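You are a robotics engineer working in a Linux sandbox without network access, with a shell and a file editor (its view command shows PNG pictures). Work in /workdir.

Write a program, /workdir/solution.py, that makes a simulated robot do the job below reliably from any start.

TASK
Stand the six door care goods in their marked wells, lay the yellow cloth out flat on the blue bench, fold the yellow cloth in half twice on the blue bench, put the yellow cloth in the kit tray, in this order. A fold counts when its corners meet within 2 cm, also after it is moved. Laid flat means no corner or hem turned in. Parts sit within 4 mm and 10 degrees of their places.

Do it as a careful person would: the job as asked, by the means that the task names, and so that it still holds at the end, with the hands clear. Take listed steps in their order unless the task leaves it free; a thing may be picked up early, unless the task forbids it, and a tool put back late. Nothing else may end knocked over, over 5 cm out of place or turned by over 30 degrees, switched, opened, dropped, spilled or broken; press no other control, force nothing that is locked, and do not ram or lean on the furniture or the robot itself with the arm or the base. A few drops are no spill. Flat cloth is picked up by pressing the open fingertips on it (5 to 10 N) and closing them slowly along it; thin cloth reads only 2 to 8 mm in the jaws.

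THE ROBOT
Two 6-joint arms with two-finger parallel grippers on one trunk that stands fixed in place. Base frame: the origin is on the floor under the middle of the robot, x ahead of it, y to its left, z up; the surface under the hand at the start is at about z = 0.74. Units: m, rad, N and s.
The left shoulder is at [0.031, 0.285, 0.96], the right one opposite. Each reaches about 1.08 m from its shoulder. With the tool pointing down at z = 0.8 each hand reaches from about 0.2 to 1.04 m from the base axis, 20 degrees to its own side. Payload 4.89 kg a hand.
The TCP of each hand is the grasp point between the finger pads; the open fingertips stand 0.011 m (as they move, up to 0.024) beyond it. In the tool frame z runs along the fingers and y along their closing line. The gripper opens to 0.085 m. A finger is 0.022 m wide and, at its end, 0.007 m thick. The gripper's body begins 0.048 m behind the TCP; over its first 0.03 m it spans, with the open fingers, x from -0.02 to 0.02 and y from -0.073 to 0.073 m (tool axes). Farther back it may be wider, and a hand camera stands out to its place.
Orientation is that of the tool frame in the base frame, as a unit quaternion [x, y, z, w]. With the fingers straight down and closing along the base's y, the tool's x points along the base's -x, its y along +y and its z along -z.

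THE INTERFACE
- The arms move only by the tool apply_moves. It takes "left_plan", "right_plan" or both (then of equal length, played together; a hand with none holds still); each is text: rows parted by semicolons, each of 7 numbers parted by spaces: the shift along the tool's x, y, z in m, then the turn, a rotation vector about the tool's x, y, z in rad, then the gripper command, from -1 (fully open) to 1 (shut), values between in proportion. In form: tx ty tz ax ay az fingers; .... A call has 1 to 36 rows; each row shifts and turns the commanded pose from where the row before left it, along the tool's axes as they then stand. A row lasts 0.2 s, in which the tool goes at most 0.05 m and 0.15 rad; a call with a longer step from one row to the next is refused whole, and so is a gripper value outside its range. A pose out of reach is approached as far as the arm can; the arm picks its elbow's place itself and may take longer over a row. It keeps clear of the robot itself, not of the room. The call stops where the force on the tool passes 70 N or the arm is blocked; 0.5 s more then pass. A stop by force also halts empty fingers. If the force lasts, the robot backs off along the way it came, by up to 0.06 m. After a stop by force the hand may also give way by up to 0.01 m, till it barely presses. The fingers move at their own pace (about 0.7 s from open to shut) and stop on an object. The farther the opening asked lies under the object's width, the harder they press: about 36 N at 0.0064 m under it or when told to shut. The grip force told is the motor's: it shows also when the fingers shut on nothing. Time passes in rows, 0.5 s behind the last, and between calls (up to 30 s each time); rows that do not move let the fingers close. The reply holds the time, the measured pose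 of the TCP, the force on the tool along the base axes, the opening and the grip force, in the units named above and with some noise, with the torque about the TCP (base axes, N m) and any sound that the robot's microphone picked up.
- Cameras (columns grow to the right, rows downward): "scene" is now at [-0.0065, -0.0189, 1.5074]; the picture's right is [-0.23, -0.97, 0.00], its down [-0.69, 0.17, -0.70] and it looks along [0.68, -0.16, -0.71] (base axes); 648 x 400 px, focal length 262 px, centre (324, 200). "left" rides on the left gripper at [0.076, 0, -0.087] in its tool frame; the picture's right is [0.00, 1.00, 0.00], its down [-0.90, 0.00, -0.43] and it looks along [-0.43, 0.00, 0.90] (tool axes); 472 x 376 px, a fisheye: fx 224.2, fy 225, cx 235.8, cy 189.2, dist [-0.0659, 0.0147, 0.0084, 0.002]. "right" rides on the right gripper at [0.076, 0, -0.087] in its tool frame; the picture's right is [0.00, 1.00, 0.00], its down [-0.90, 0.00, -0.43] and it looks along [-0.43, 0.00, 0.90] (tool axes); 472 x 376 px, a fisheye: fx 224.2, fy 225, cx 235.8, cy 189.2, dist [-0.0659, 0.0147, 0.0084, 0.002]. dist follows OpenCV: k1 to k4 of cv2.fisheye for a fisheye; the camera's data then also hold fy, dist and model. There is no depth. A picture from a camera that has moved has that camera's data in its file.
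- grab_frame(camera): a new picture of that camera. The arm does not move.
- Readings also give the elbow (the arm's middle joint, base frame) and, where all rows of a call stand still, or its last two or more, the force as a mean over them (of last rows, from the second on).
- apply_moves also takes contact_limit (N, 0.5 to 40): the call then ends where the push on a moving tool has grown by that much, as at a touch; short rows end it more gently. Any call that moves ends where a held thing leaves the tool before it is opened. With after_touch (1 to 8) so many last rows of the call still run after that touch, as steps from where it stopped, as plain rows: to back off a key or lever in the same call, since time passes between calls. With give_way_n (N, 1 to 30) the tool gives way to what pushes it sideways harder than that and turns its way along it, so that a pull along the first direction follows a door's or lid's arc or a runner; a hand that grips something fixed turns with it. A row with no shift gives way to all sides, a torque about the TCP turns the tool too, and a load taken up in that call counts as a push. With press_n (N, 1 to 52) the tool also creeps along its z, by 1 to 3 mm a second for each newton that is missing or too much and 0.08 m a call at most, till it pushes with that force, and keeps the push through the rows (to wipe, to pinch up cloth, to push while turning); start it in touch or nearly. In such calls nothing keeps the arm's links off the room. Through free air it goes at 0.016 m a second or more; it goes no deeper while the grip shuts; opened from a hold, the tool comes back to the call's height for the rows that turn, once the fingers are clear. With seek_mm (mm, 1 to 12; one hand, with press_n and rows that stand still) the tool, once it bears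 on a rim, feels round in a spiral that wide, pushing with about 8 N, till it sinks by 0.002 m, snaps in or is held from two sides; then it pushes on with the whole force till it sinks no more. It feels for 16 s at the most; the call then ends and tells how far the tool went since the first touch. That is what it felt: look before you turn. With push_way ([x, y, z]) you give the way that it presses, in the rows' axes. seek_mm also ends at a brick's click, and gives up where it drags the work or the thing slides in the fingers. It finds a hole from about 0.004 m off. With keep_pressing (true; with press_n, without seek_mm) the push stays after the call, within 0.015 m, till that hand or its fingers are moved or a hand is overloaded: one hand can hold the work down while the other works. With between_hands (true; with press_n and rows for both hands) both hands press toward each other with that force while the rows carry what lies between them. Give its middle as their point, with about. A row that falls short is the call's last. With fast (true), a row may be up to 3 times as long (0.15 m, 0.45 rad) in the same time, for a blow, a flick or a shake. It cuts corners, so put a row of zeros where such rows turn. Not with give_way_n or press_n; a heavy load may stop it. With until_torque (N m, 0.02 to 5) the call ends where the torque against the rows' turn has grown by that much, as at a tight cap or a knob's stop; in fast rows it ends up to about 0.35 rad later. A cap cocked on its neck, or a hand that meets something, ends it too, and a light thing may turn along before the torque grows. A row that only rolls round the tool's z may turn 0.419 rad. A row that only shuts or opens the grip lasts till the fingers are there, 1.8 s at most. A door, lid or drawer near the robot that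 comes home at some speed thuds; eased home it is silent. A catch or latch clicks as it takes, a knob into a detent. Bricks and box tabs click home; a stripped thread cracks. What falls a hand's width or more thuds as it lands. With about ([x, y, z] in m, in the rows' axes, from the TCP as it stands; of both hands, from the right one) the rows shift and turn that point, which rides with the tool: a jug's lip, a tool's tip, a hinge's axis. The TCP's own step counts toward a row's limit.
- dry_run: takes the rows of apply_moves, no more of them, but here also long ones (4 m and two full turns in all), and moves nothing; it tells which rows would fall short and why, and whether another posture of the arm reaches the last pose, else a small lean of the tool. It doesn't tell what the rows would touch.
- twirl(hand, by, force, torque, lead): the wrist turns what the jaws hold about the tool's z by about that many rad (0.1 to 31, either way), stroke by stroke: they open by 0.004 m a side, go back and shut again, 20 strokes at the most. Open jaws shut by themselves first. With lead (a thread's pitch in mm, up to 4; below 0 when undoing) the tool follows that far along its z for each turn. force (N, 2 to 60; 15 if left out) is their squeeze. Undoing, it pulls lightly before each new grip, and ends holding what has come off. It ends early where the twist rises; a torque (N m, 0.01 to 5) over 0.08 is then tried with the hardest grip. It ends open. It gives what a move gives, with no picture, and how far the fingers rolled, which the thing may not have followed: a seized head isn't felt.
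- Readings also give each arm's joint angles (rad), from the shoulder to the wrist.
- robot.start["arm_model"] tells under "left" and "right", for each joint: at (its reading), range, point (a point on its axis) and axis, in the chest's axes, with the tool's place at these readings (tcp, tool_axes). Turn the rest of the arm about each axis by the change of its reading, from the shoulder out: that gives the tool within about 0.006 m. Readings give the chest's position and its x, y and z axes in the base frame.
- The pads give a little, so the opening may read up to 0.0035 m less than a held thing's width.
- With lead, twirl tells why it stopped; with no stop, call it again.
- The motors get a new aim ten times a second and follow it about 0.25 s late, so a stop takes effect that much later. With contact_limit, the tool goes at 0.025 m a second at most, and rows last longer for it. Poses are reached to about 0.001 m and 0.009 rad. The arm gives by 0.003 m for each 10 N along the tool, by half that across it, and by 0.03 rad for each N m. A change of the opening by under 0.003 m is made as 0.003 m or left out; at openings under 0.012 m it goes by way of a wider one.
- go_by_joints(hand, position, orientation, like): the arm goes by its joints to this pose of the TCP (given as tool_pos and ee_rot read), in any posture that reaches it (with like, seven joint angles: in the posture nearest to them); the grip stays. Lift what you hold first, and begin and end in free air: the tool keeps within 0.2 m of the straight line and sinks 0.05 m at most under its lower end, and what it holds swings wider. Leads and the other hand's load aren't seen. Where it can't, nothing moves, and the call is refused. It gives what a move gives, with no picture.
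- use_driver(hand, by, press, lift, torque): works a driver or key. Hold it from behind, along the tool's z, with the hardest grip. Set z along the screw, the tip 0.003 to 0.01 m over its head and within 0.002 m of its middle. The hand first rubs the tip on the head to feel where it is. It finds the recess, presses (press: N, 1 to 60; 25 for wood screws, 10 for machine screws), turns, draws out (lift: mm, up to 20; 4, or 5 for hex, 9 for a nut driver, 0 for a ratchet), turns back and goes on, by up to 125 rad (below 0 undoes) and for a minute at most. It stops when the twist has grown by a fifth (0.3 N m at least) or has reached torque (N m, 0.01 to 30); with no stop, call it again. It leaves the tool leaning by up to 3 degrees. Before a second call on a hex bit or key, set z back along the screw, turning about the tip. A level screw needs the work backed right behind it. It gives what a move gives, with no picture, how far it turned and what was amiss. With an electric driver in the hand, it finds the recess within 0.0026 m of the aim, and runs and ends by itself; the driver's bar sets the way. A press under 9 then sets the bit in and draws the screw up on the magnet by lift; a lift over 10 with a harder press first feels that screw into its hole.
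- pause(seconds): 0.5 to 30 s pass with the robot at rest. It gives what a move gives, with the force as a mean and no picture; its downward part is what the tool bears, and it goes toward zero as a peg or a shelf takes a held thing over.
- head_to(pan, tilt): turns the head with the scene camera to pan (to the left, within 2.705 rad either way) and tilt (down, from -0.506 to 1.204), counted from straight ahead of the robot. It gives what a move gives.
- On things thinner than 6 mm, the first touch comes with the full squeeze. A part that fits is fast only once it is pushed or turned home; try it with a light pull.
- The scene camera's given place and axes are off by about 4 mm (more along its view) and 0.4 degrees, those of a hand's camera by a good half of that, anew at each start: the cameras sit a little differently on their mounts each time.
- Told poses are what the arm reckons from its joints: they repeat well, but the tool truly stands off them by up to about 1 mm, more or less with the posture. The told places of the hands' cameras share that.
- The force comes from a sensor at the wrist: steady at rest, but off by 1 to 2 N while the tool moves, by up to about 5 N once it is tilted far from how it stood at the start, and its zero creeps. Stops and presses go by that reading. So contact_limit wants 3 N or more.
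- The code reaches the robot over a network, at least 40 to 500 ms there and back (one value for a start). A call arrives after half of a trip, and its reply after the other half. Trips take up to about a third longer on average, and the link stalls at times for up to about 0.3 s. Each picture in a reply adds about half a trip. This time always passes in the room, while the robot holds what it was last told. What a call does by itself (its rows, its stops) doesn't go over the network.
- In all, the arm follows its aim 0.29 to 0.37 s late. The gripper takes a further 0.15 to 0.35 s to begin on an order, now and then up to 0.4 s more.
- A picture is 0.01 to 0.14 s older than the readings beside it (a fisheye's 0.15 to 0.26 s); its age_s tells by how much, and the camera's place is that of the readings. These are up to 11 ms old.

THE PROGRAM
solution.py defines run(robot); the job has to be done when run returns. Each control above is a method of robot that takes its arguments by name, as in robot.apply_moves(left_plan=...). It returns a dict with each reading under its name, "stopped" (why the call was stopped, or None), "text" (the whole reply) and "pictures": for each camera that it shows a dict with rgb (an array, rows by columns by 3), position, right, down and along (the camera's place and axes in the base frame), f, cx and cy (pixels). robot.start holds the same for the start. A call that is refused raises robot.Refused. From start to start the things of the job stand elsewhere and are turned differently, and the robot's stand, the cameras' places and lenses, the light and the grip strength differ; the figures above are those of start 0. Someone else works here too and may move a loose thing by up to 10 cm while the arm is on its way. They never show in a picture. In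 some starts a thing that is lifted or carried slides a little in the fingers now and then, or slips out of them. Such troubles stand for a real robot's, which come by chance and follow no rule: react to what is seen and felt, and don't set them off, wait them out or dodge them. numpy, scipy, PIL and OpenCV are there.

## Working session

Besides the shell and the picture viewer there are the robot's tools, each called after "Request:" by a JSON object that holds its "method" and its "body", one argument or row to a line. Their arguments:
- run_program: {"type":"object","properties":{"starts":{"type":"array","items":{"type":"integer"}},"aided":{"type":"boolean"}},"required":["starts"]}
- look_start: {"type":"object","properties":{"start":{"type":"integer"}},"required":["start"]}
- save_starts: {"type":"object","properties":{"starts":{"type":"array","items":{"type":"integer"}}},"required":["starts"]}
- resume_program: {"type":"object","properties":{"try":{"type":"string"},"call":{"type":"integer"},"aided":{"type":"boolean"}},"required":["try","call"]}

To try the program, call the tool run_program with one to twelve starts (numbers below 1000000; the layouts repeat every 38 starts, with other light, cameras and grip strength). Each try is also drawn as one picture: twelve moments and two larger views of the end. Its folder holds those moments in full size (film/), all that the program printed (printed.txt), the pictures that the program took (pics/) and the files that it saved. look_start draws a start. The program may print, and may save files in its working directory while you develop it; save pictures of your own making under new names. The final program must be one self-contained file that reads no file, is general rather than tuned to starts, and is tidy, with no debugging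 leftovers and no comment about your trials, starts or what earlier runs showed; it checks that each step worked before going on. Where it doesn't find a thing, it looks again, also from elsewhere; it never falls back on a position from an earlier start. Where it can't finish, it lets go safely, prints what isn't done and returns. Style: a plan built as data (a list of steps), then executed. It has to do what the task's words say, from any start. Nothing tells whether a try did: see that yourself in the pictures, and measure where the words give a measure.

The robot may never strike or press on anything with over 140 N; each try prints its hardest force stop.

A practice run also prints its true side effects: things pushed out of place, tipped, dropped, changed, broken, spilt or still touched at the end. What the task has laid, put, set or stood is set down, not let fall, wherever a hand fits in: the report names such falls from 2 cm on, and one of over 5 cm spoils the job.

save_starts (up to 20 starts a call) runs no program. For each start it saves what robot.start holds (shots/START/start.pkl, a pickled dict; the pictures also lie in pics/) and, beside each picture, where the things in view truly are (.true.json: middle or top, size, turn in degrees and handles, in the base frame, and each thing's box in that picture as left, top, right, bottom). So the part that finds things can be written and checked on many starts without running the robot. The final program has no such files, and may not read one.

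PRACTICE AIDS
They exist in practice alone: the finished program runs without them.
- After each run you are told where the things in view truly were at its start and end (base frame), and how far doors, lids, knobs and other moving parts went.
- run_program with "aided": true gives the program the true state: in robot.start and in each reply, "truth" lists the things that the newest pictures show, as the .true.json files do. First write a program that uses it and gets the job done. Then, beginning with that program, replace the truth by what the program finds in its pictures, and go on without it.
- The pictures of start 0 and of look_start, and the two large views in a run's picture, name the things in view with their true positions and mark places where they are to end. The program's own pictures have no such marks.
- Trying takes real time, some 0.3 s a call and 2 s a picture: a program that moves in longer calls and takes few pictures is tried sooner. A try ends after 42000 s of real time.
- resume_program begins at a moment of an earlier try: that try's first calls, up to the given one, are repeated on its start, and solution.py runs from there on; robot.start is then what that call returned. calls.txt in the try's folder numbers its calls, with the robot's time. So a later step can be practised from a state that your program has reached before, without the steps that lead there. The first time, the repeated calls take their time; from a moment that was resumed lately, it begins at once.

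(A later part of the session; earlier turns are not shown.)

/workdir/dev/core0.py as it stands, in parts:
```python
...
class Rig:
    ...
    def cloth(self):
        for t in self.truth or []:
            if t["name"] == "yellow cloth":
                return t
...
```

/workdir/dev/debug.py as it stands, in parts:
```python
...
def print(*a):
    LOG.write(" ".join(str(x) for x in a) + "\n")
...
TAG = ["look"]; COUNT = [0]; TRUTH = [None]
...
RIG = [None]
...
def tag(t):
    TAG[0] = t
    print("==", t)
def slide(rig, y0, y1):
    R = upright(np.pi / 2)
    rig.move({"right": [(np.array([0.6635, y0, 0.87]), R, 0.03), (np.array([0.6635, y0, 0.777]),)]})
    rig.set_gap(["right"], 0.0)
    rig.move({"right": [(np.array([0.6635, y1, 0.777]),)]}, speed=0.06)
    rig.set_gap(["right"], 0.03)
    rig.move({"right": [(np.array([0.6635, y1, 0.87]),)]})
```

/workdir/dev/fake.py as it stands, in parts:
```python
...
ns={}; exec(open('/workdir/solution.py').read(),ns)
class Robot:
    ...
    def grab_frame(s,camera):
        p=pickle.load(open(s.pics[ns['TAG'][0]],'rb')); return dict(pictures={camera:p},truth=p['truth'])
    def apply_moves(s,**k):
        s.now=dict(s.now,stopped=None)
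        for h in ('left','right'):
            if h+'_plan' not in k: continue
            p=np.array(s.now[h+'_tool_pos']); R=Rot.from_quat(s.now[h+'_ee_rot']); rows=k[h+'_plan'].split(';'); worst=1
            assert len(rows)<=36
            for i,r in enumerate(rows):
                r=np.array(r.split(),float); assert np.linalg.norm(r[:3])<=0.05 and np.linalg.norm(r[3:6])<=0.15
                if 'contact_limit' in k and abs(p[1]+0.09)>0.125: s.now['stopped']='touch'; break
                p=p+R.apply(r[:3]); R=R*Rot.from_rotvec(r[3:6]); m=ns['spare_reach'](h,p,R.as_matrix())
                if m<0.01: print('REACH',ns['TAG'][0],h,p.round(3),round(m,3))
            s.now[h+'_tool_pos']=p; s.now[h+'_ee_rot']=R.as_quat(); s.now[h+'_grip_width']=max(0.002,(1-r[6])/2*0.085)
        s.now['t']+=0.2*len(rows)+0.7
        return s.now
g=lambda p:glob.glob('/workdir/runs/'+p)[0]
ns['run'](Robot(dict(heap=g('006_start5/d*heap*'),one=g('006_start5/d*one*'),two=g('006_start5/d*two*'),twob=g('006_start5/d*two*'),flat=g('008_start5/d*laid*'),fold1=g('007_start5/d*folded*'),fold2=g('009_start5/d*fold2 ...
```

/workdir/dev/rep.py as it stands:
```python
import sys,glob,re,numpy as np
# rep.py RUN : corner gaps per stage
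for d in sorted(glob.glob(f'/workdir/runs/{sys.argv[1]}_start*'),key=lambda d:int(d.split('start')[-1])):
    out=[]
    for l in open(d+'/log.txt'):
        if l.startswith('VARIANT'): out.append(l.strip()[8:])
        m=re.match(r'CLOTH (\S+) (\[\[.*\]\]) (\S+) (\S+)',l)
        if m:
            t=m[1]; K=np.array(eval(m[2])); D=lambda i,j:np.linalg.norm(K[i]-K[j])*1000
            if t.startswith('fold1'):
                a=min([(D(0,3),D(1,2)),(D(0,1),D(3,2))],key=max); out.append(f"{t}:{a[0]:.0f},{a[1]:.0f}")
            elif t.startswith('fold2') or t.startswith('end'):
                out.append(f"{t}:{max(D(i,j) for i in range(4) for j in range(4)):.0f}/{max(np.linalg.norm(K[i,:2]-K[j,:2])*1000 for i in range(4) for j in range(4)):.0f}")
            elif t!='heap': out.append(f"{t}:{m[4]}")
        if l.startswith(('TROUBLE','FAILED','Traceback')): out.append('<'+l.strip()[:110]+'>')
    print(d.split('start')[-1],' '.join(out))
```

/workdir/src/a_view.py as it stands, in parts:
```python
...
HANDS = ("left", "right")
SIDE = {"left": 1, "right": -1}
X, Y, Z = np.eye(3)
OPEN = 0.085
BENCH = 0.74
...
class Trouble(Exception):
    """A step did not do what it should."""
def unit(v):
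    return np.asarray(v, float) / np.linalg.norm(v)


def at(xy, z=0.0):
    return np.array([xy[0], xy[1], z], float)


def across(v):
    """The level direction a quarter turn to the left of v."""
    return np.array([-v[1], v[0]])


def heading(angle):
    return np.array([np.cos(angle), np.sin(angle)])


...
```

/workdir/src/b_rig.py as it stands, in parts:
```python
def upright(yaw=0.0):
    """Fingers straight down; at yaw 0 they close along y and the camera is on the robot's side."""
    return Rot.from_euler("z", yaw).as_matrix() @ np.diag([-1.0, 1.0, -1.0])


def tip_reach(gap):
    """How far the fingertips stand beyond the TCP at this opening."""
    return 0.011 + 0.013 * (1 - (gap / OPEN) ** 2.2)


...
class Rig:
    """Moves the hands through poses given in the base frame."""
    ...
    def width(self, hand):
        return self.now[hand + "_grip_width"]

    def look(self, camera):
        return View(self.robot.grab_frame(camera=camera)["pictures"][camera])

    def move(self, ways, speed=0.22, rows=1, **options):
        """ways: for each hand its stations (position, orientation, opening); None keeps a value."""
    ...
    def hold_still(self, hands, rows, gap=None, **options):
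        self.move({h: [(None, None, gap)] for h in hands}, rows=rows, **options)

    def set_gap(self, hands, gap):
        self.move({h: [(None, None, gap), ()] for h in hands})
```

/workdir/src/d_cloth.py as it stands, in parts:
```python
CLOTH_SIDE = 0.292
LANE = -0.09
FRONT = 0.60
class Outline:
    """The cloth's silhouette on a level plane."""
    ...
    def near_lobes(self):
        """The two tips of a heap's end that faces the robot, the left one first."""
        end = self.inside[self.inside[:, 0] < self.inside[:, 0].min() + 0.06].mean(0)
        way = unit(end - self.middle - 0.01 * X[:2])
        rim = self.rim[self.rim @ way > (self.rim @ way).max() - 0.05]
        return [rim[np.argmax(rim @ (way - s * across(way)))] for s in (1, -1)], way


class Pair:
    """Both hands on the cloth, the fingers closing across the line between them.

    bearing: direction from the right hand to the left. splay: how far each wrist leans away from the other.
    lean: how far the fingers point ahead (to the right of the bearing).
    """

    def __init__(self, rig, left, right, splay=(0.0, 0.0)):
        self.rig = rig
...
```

View /workdir/pics/m.png

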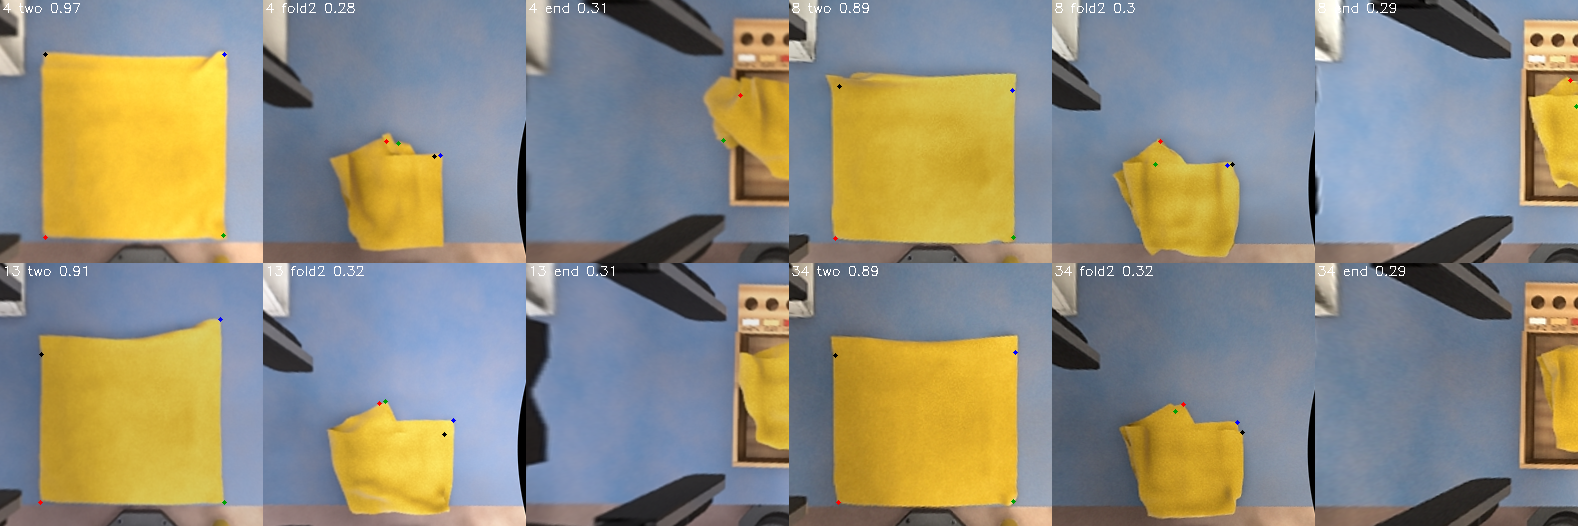

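```bash
cd /workdir
python3 - <<'EOF'
s=open('src/d_cloth.py').read()
s=s[:s.index('class Pair:')]
s+='''def finger_pose(hand, xy, height, bearing=np.pi / 2, lean=0.0, splay=0.0, gap=0.0):
    """The station that puts the fingertips at xy, `height` over the bench, closing across the bearing.

    lean points the fingers ahead (to the right of the bearing); splay leans the wrist out along it.
    """
    line = at(heading(bearing))
    out = SIDE[hand] * line
    tilt = Rot.from_rotvec(-lean * line) * Rot.from_rotvec(np.cross(Z, out) * splay)
    R = tilt.as_matrix() @ np.column_stack([out, np.cross(out, Z), -Z])
    return at(xy, BENCH + height) - R[:, 2] * tip_reach(gap), R, gap


def pinch(rig, hands):
    """Presses the open fingertips on the cloth and closes them slowly."""
    rig.hold_still(hands, 4, press_n=7)
    rig.hold_still(hands, 4, gap=0.0, press_n=7)
    weak = [h for h in hands if rig.now[h + "_grasp_force"] < 12 or rig.width(h) > 0.006]
    if weak:
        rig.move({h: [(None, None, rig.width(h) + 0.004), (None, None, 0.0), ()] for h in weak})
    check_grip(rig, hands)


def check_grip(rig, hands=HANDS):
    if min(rig.width(h) for h in hands) < 0.0006:
        raise Trouble("a hand has no cloth")


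def withdraw(rig, gap, distance=0.05):
    rig.set_gap(HANDS, gap)
    rig.move({h: [(rig.aim[h][0] - distance * rig.aim[h][1][:, 2],)] for h in HANDS}, speed=0.12)


class Pair:
    """Both hands side by side; `span` runs from the middle to the left hand's fingertips."""

    def __init__(self, rig, left, right, **state):
        self.rig = rig
        span = (np.asarray(left) - right) / 2
        self.state = dict(xy=left - span, span=span, height=0.13, lean=0.0, splay=(0.0, 0.0), gap=0.0) | state

    def pose(self, hand, xy, span, splay, **rest):
        bearing = np.clip(np.arctan2(span[1], span[0]), 1.15, np.pi - 1.15)
        return finger_pose(hand, xy + SIDE[hand] * span, bearing=bearing, splay=splay[hand == "right"], **rest)

    def go(self, *stations, **options):
        ways = {h: [] for h in HANDS}
        for station in stations:
            self.state.update(station)
            for h in HANDS:
                ways[h].append(self.pose(h, **self.state))
        return self.rig.move(ways, **options)

    def squared(self, slack=0.001):
        """The span that the hands have now, turned along y."""
        left, right = (p + R[:, 2] * tip_reach(0) for p, R in (self.rig.pose(h) for h in HANDS))
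        return Y[:2] * (np.linalg.norm((left - right)[:2]) / 2 - slack)

    def pinch(self, gap):
        self.go(dict(gap=gap), dict(height=0.05), dict(height=0.006 + 0.011 * max(self.state["splay"])))
        pinch(self.rig, HANDS)
        self.state["gap"] = 0.0

    def drag(self, left, right):
        """Presses the shut fingertips on the cloth and slides them to these places."""
        self.go(dict(gap=0.0), dict(height=0.03), dict(height=0.006 + 0.011 * max(self.state["splay"])))
        self.rig.hold_still(HANDS, 3, press_n=4)
        self.rig.move({h: [(self.rig.aim[h][0] + at(goal - self.state["xy"] - SIDE[h] * self.state["span"]),)]
                       for h, goal in zip(HANDS, (left, right))}, speed=0.06, press_n=4)
        self.go(dict(xy=(left + right) / 2, span=(left - right) / 2, height=0.05))

    def take_overhang(self):
        """Slides the open jaws round the hem that stands out over the bench's front edge, and shuts them."""
        y = self.state["xy"][1]
        self.go(dict(xy=(FRONT - 0.05, y), height=0.11, lean=0.5, gap=0.05), dict(xy=(FRONT - 0.06, y), height=0.02, lean=1.2))
        self.go(dict(xy=(FRONT - 0.002, y), height=0.006), speed=0.1)
        self.rig.hold_still(HANDS, 2, gap=0.0)
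        self.state["gap"] = 0.0
        check_grip(self.rig)

    def let_go(self, gap=0.016):
        check_grip(self.rig)
        withdraw(self.rig, gap)
        back = np.array(self.state["xy"]) - 0.05 * np.sin(self.state["lean"]) * X[:2]
        self.go(dict(xy=back, height=0.10, gap=gap), dict(height=0.16, span=0.14 * Y[:2], lean=0.0, splay=(0, 0)))


def survey(rig, z=BENCH + 0.001, xy=(0.76, LANE), height=0.27):
    rig.move({"left": [(np.array([0.60, 0.18, 0.96]), upright(-np.pi / 2), 0.05)],
              "right": [(at(np.array(xy) + [0, 0.02], BENCH + height), upright(np.pi / 2), OPEN)]})
    return Outline(rig.look("right"), z)


def in_lane(*stations):
    """Stations given as (x, height, lean)."""
    return [dict(xy=(x, LANE), height=height, lean=lean) for x, height, lean in stations]


def hang_and_draw_out(pair):
    """Lifts the cloth, pulls the held edge taut and draws it over the bench's front edge."""
    span = pair.squared()
    pair.go(dict(height=0.08), dict(xy=(0.72, LANE), height=0.33, span=span))
    pair.go(dict(span=(CLOTH_SIDE / 2 + 0.04) * Y[:2]), contact_limit=3)
    check_grip(pair.rig)
    span = pair.squared(0.003)
    pair.go(dict(xy=(0.57, LANE), span=span, splay=(0, 0) if span[1] > 0.1 else (0.25, 0.25)),
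            *in_lane((0.57, 0.20, 0), (0.70, 0.08, 0), (0.89, 0.045, 0.25), (0.87, 0.02, 0.15)), speed=0.2)
    pair.let_go(0.03)


def open_heap(rig, cloth, inset=0.02):
    tips, way = cloth.near_lobes()
    spots = [tip - inset * unit(way - 0.5 * s * across(way)) for tip, s in zip(tips, (1, -1))]
    pair = Pair(rig, *spots, splay=(0.35, 0.35))
    span = pair.state["span"]
    pair.go(dict(span=span + 0.07 * Y[:2], gap=0.045), dict(span=span))
    pair.pinch(0.045)
    hang_and_draw_out(pair)


def turn_edge(rig, cloth):
    left, right = cloth.corners[1:3]
    line = unit(left - right)
    pair = Pair(rig, left + 0.05 * across(line) - 0.025 * line, right + 0.05 * across(line) + 0.025 * line)
    pair.pinch(0.045)
    hang_and_draw_out(pair)


def pull_to_front(rig, left, right, inset, splay=(0, 0), overhang=0.02):
    """Drags the edge between these corners until it stands out over the bench's front edge."""
    line = unit(left - right)
    inward = -across(line) * (overhang + 0.014)
    pair = Pair(rig, left + inward - inset * line, right + inward + inset * line, splay=splay)
    middle = np.array([FRONT + 0.014, np.clip(pair.state["xy"][1], LANE - 0.015, LANE + 0.015) if splay == (0, 0) else pair.state["xy"][1]])
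    span = np.linalg.norm(pair.state["span"]) * Y[:2]
    pair.drag(middle + span, middle - span)
    return pair


def lay_flat(rig, cloth):
    pair = pull_to_front(rig, cloth.corners[0], cloth.corners[3], 0.018)
    pair.take_overhang()
    pair.go(*in_lane((0.61, 0.08, 0.9), (0.74, 0.32, 0.5)))
    pair.go(dict(span=pair.state["span"] + 0.02 * Y[:2]), contact_limit=3)
    check_grip(rig)
    pair.state["span"] = pair.squared(0.002)
    pair.go(*in_lane((0.96, 0.30, 0.7), (0.92, 0.255, 0.6), (0.83, 0.15, 0.5), (0.73, 0.05, 0.7), (0.65, 0.018, 0.9), (0.63, 0.013, 0.9)), speed=0.2)
    pair.let_go()


def first_fold(rig, cloth, gap=0.05):
    left, right = cloth.corners[:2].mean(0), cloth.corners[2:].mean(0)
    line = unit(left - right)
    pair = Pair(rig, left - 0.02 * line, right + 0.02 * line)
    pair.pinch(gap)
    pair.go(dict(height=0.06), dict(height=0.155, span=pair.squared()), speed=0.15)
    end = FRONT - 0.018 + CLOTH_SIDE / 2 - gap / 2 - 0.006
    pair.go(*in_lane((0.57, 0.15, 0), (0.57, 0.085, 0), (0.63, 0.045, -0.4), (end - 0.02, 0.018, -0.75), (end, 0.012, -0.75)), speed=0.13)
    pair.let_go()


def second_fold(rig, cloth, gap=0.045):
    near, far = cloth.corners[[0, 3]].mean(0), cloth.corners[1:3].mean(0)
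    near, far = np.array([FRONT - 0.002, near[1] + 0.015]), far - 0.014 * X[:2]

    def front(xy, height, gap=0.0, lean=1.2):
        return finger_pose("left", xy, height, lean=lean, gap=gap)

    def back(xy, height, gap=0.0, lean=0.0, bearing=np.pi):
        return finger_pose("right", xy, height, bearing, lean, gap=gap)

    rig.move({"left": [front(near - [0.06, -0.08], 0.15, 0.05, 0.5), front(near - [0.07, 0], 0.03, 0.05), front(near - [0.06, 0], 0.02, 0.05)],
              "right": [back(far + [0.04, 0], 0.2, gap, bearing=0.75 * np.pi), back(far, 0.08, gap), back(far, 0.009, gap)]})
    pinch(rig, ["right"])
    rig.move({"left": [front(near, 0.008, 0.05)]}, speed=0.1)
    rig.hold_still(["left"], 2, gap=0.0)
    check_grip(rig)
    if DEV: DEV("pinch2")
    way = [(0.0, 0.06, 0.0), (0.07, 0.15, 0.0), (0.12, 0.14, 0.1), (0.06, 0.10, 0.4), (-0.015, 0.045, 0.6), (-0.05, 0.02, 0.7), (-0.065, 0.012, 0.7)]
    inward = 0.028
    ways = {"left": [front((near[0] + inward, LANE + y - 0.009 * lean), height + 0.012 - 0.008 * lean, lean=1.2 - 0.35 * lean) for y, height, lean in way],
            "right": [back((far[0] + inward - 0.002, LANE + y), height, lean=lean) for y, height, lean in way]}
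    rig.move({h: w[:3] for h, w in ways.items()}, speed=0.13)
    if DEV: DEV("hang2")
    rig.move({h: w[3:] for h, w in ways.items()}, speed=0.13)
    if DEV: DEV("land2")
    check_grip(rig)
    withdraw(rig, 0.014, 0.06)
    rig.move({"left": [front(near - [0.06, -0.05], 0.15, 0.05, 0.5)], "right": [back(far + [0.04, -0.05], 0.2, gap, bearing=0.75 * np.pi)]})


def stow(rig, cloth, bay):
    pair = pull_to_front(rig, cloth.corners[0], cloth.corners[3], 0.02, (0.2, 0.2), 0.018)
    if DEV: DEV("pulled")
    pair.take_overhang()
    y = pair.state["xy"][1]
    pair.go(dict(xy=(0.61, y), height=0.07, lean=0.9), dict(xy=(0.68, y), height=0.2, lean=0.6, splay=(0.38, 0.02)), speed=0.15)
    x, y = bay
    pair.go(dict(xy=(x + 0.02, y)), dict(xy=(x + 0.08, y), height=0.18), speed=0.15)
    pair.go(dict(xy=(x + 0.08, y), height=0.15), dict(xy=(x + 0.04, y), height=0.11), dict(xy=(x - 0.025, y), height=0.048),
            dict(xy=(x - 0.055, y), height=0.022), speed=0.13)
    check_grip(rig)
    withdraw(rig, 0.02, 0.07)
    pair.go(dict(xy=(0.66, -0.2), height=0.18, span=0.12 * Y[:2], lean=0.3, splay=(0.1, 0), gap=0.02))
'''
open('src/d_cloth.py','w').write(s)
d=open('dev/debug.py').read()
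d+='''def DEV(t):
    old = TAG[0]; TAG[0] = t
    for cam in DEVCAMS: RIG[0].look(cam)
    TAG[0] = old
DEVCAMS = ["right"]
def show(c):
    print("OUTLINE area", round(c.area / CLOTH_SIDE ** 2, 3), "len", c.lengths, "blunt", c.blunt, "waves", np.array(c.waves), "corners", np.round(c.corners, 3).tolist())
    return c
'''
open('dev/debug.py','w').write(d)
f=open('dev/fake.py').read()
f=f.replace("s.pics[ns['TAG'][0]]","s.pics.get(ns['TAG'][0],s.pics['flat'])").replace("/2*0.085)","/2*0.085); s.now[h+'_grasp_force']=20")
f=f[:f.index("ns['run']")]+"ns['run'](Robot(dict(heap=g('013_start21/d001*'),one=g('013_start4/d*two*'),flat=g('013_start4/d*two*'),fold1=g('007_start5/d*folded*'),fold2=g('013_start10/d*fold2*'),end=g('013_start10/d*fold2*'))))\n"
open('dev/fake.py','w').write(f)
EOF
cat > dev/exp11.py <<'EOF'
DEVCAMS = ["left", "right"]
def run(robot):
    rig = Rig(robot)
    try:
        tag("one"); lay_flat(rig, show(survey(rig)))
        tag("flat"); first_fold(rig, show(survey(rig)))
        tag("fold1"); second_fold(rig, show(survey(rig, 0.744, (0.68, LANE))))
        tag("fold2"); c = show(survey(rig, 0.748, (0.68, LANE), 0.2))
        slide(rig, -0.427, -0.327)
        rig.move({"right": [(np.array([0.66, -0.25, 0.9]),)]})
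        stow(rig, c, (0.762, -0.33))
        tag("end"); show(survey(rig, 0.756, (0.76, -0.33), 0.2))
    except Trouble as e:
        print("FAILED", e); rig.look("scene")
    except Exception:
        print(traceback.format_exc())
EOF
cat src/a_view.py src/b_rig.py src/d_cloth.py dev/debug.py dev/exp11.py > solution.py; python3 dev/fake.py; grep -v "^  t=\|CLOTH\|OUTL" /tmp/fk/log.txt; grep grab runs/013_start4/calls.txt | tr '\n' ' '
```

```text
REACH flat left [0.713 0.037 0.77 ] -0.004
REACH flat left [0.713 0.037 0.77 ] -0.004
REACH flat left [0.713 0.037 0.77 ] -0.004
REACH flat left [0.725 0.037 0.782] -0.016
REACH flat left [0.736 0.037 0.794] -0.027
REACH flat left [0.747 0.037 0.806] -0.039
REACH flat left [0.747 0.037 0.832] -0.042
REACH flat left [0.747 0.037 0.857] -0.045
REACH flat left [0.745 0.039 0.868] -0.017
== one
== flat
== fold1
== fold2
== end
8 18.2 s grab_frame 20 57.2 s grab_frame 31 91.1 s grab_frame 33 93.4 s grab_frame 43 123.8 s grab_frame 55 162.8 s grab_frame 71 205.4 s grab_frame 
```

```bash
cd /workdir; ls; ls src dev runs 2>/dev/null | head -100
```

```text
dev
pics
runs
shots
solution.py
src
start0
summ.py
dev:
core0.py
crop.py
debug.py
exp1.py
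exp10.py
exp11.py
exp2.py
exp3.py
exp4.py
exp5.py
exp6.py
exp7.py
exp8.py
exp9.py
fake.py
keys.py
lib1.py
mont.py
rep.py
strip.py
t_col.py
t_heap.py
vis.py

runs:
003_start0
004_start4
004_start5
005_start10
005_start13
005_start2
005_start34
005_start36
005_start4
005_start5
005_start8
006_start10
006_start12
006_start13
006_start2
006_start21
006_start27
006_start31
006_start34
006_start36
006_start4
006_start5
006_start8
007_start5
008_start5
009_start5
010_start5
011_start5
012_start5
013_start10
013_start12
013_start13
013_start2
013_start21
013_start27
013_start31
013_start34
013_start36
013_start4
013_start5
013_start8

src:
a_view.py
b_rig.py
d_cloth.py
```

```bash
cd /workdir; cat src/a_view.py src/b_rig.py
```

```text
"""Packs the door care kit: six goods into their wells, then the cloth, spread, folded twice and laid in the tray."""
import cv2
import numpy as np
from scipy import ndimage, optimize
from scipy.spatial.transform import Rotation as Rot

HANDS = ("left", "right")
SIDE = {"left": 1, "right": -1}
X, Y, Z = np.eye(3)
OPEN = 0.085
BENCH = 0.74
BENCH_COLOUR = np.array([115.0, 135.0, 170.0])


class Trouble(Exception):
    """A step did not do what it should."""


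def unit(v):
    return np.asarray(v, float) / np.linalg.norm(v)


def at(xy, z=0.0):
    return np.array([xy[0], xy[1], z], float)


def across(v):
    """The level direction a quarter turn to the left of v."""
    return np.array([-v[1], v[0]])


def heading(angle):
    return np.array([np.cos(angle), np.sin(angle)])


class View:
    """A picture with its camera's geometry, its colours balanced on the blue bench."""

    def __init__(self, pic):
        self.rgb = np.ascontiguousarray(pic["rgb"][..., :3]).astype(np.float32)
        self.origin = np.array(pic["position"], float)
        self.axes = np.array([pic["right"], pic["down"], pic["along"]], float)
        self.focal = np.array([pic["f"], pic.get("fy", pic["f"])], float)
        self.centre = np.array([pic["cx"], pic["cy"]], float)
        self.dist = None if pic.get("dist") is None else np.array(pic["dist"], float)
        bench = self.sample(grid(0.62, 1.06, -0.62, 0.46, BENCH, 0.005)).reshape(-1, 3)
        bench = bench[(bench[:, 2] > 1.08 * bench[:, 0]) & (bench[:, 2] > 60)]
        if len(bench) > 50:
            self.rgb *= np.float32(BENCH_COLOUR / np.median(bench, 0))

    def pixels(self, points):
        q = (np.asarray(points, float) - self.origin) @ self.axes.T
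        if self.dist is None:
            return self.centre + self.focal * q[..., :2] / np.maximum(q[..., 2:], 1e-6)
        r = np.linalg.norm(q[..., :2], axis=-1, keepdims=True) + 1e-12
        angle = np.arctan2(r, q[..., 2:])
        return self.centre + self.focal * q[..., :2] / r * angle * np.polyval([*self.dist[::-1], 1], angle ** 2)

    def sample(self, points, image=None):
        """The picture's colours at an array of points (two or more leading axes)."""
        uv = self.pixels(points).astype(np.float32)
        flat = uv.reshape(len(uv), -1, 2)
        found = cv2.remap(self.rgb if image is None else image, flat[..., 0], flat[..., 1], cv2.INTER_LINEAR)
        return found.reshape(uv.shape[:-1] + found.shape[2:])


def grid(x0, x1, y0, y1, z, step):
    gx, gy = np.meshgrid(np.arange(x0, x1, step), np.arange(y0, y1, step), indexing="ij")
    return np.stack([gx, gy, np.full_like(gx, z)], -1)


def upright(yaw=0.0):
    """Fingers straight down; at yaw 0 they close along y and the camera is on the robot's side."""
    return Rot.from_euler("z", yaw).as_matrix() @ np.diag([-1.0, 1.0, -1.0])


def tip_reach(gap):
    """How far the fingertips stand beyond the TCP at this opening."""
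    return 0.011 + 0.013 * (1 - (gap / OPEN) ** 2.2)


def spare_reach(hand, p, R):
    """How much farther the arm could stretch in this pose."""
    wrist = np.asarray(p, float) - 0.242 * R[:, 2] - [0.06, 0.42 * SIDE[hand], 0.96]
    pan = np.arctan2(wrist[1], wrist[0]) + SIDE[hand] * np.arcsin(min(1.0, 0.134 / np.hypot(*wrist[:2])))
    normal = at(across(heading(pan)))
    wrist = wrist - 0.1 * unit(np.cross(R[:, 2], normal))
    return 0.8165 - np.linalg.norm(wrist - normal * (wrist @ normal))


class Rig:
    """Moves the hands through poses given in the base frame."""

    def __init__(self, robot):
        self.robot = robot
        self.now = robot.start
        self.aim = {h: self.pose(h) for h in HANDS}
        self.gap = {h: OPEN for h in HANDS}

    def pose(self, hand):
        return np.array(self.now[hand + "_tool_pos"], float), Rot.from_quat(self.now[hand + "_ee_rot"]).as_matrix()

    def width(self, hand):
        return self.now[hand + "_grip_width"]

    def look(self, camera):
        return View(self.robot.grab_frame(camera=camera)["pictures"][camera])

    def move(self, ways, speed=0.22, rows=1, **options):
        """ways: for each hand its stations (position, orientation, opening); None keeps a value."""
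        last = {h: (*self.aim[h], self.gap[h]) for h in ways}
        tracks = {h: [] for h in ways}
        for leg in zip(*ways.values()):
            goals = {h: [old if new is None else new for old, new in zip(last[h], (*station, None, None, None))]
                     for h, station in zip(ways, leg)}
            turns = {h: Rot.from_matrix(last[h][1].T @ goals[h][1]).as_rotvec() for h in ways}
            count = int(np.ceil(max([rows] + [np.linalg.norm(turns[h]) / 0.14 for h in ways]
                                    + [np.linalg.norm(goals[h][0] - last[h][0]) / (0.2 * speed) for h in ways]) - 1e-6))
            for h in ways:
                (p0, R0, g0), (p1, R1, g1) = last[h], goals[h]
                tracks[h] += [(p0 + (p1 - p0) * s, R0 @ Rot.from_rotvec(turns[h] * s).as_matrix(), g0 + (g1 - g0) * s)
                              for s in np.arange(1, count + 1) / count]
                last[h] = (np.array(p1, float), R1, g1)
        total = len(next(iter(tracks.values())))
        for first in range(0, total, 36):
            if not self.play({h: track[first:first + 36] for h, track in tracks.items()}, options):
                return False
        return True

    def play(self, tracks, options):
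        """Runs one call. False where it ended at a touch that was asked for; any other stop is trouble."""
        plans = {}
        for h, track in tracks.items():
            (p0, R0), rows = self.aim[h], []
            for p, R, gap in track:
                row = [*(R0.T @ (p - p0)), *Rot.from_matrix(R0.T @ R).as_rotvec(), np.clip(1 - 2 * gap / OPEN, -1, 1)]
                rows.append(" ".join(f"{v:.6f}" for v in row))
                p0, R0 = p, R
            plans[h + "_plan"] = ";".join(rows)
        try:
            self.now = self.robot.apply_moves(**plans, **options)
        except self.robot.Refused as refusal:
            raise Trouble(f"a move was refused: {refusal}")
        stopped, off = self.now["stopped"], 0.0
        for h, track in tracks.items():
            (p, R, self.gap[h]), (p_now, R_now) = track[-1], self.pose(h)
            miss = np.linalg.norm(p_now - p)
            drifted = miss > 0.004 or Rot.from_matrix(R_now @ R.T).magnitude() > 0.02
            self.aim[h] = (p_now, R_now) if stopped or drifted or "press_n" in options else (p, R)
            off = max(off, miss)
        if stopped and "contact_limit" in options:
            return False
        if stopped or (off > 0.015 and "press_n" not in options):
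            raise Trouble(stopped or "a hand fell short of its aim")
        return True

    def hold_still(self, hands, rows, gap=None, **options):
        self.move({h: [(None, None, gap)] for h in hands}, rows=rows, **options)

    def set_gap(self, hands, gap):
        self.move({h: [(None, None, gap), ()] for h in hands})
```

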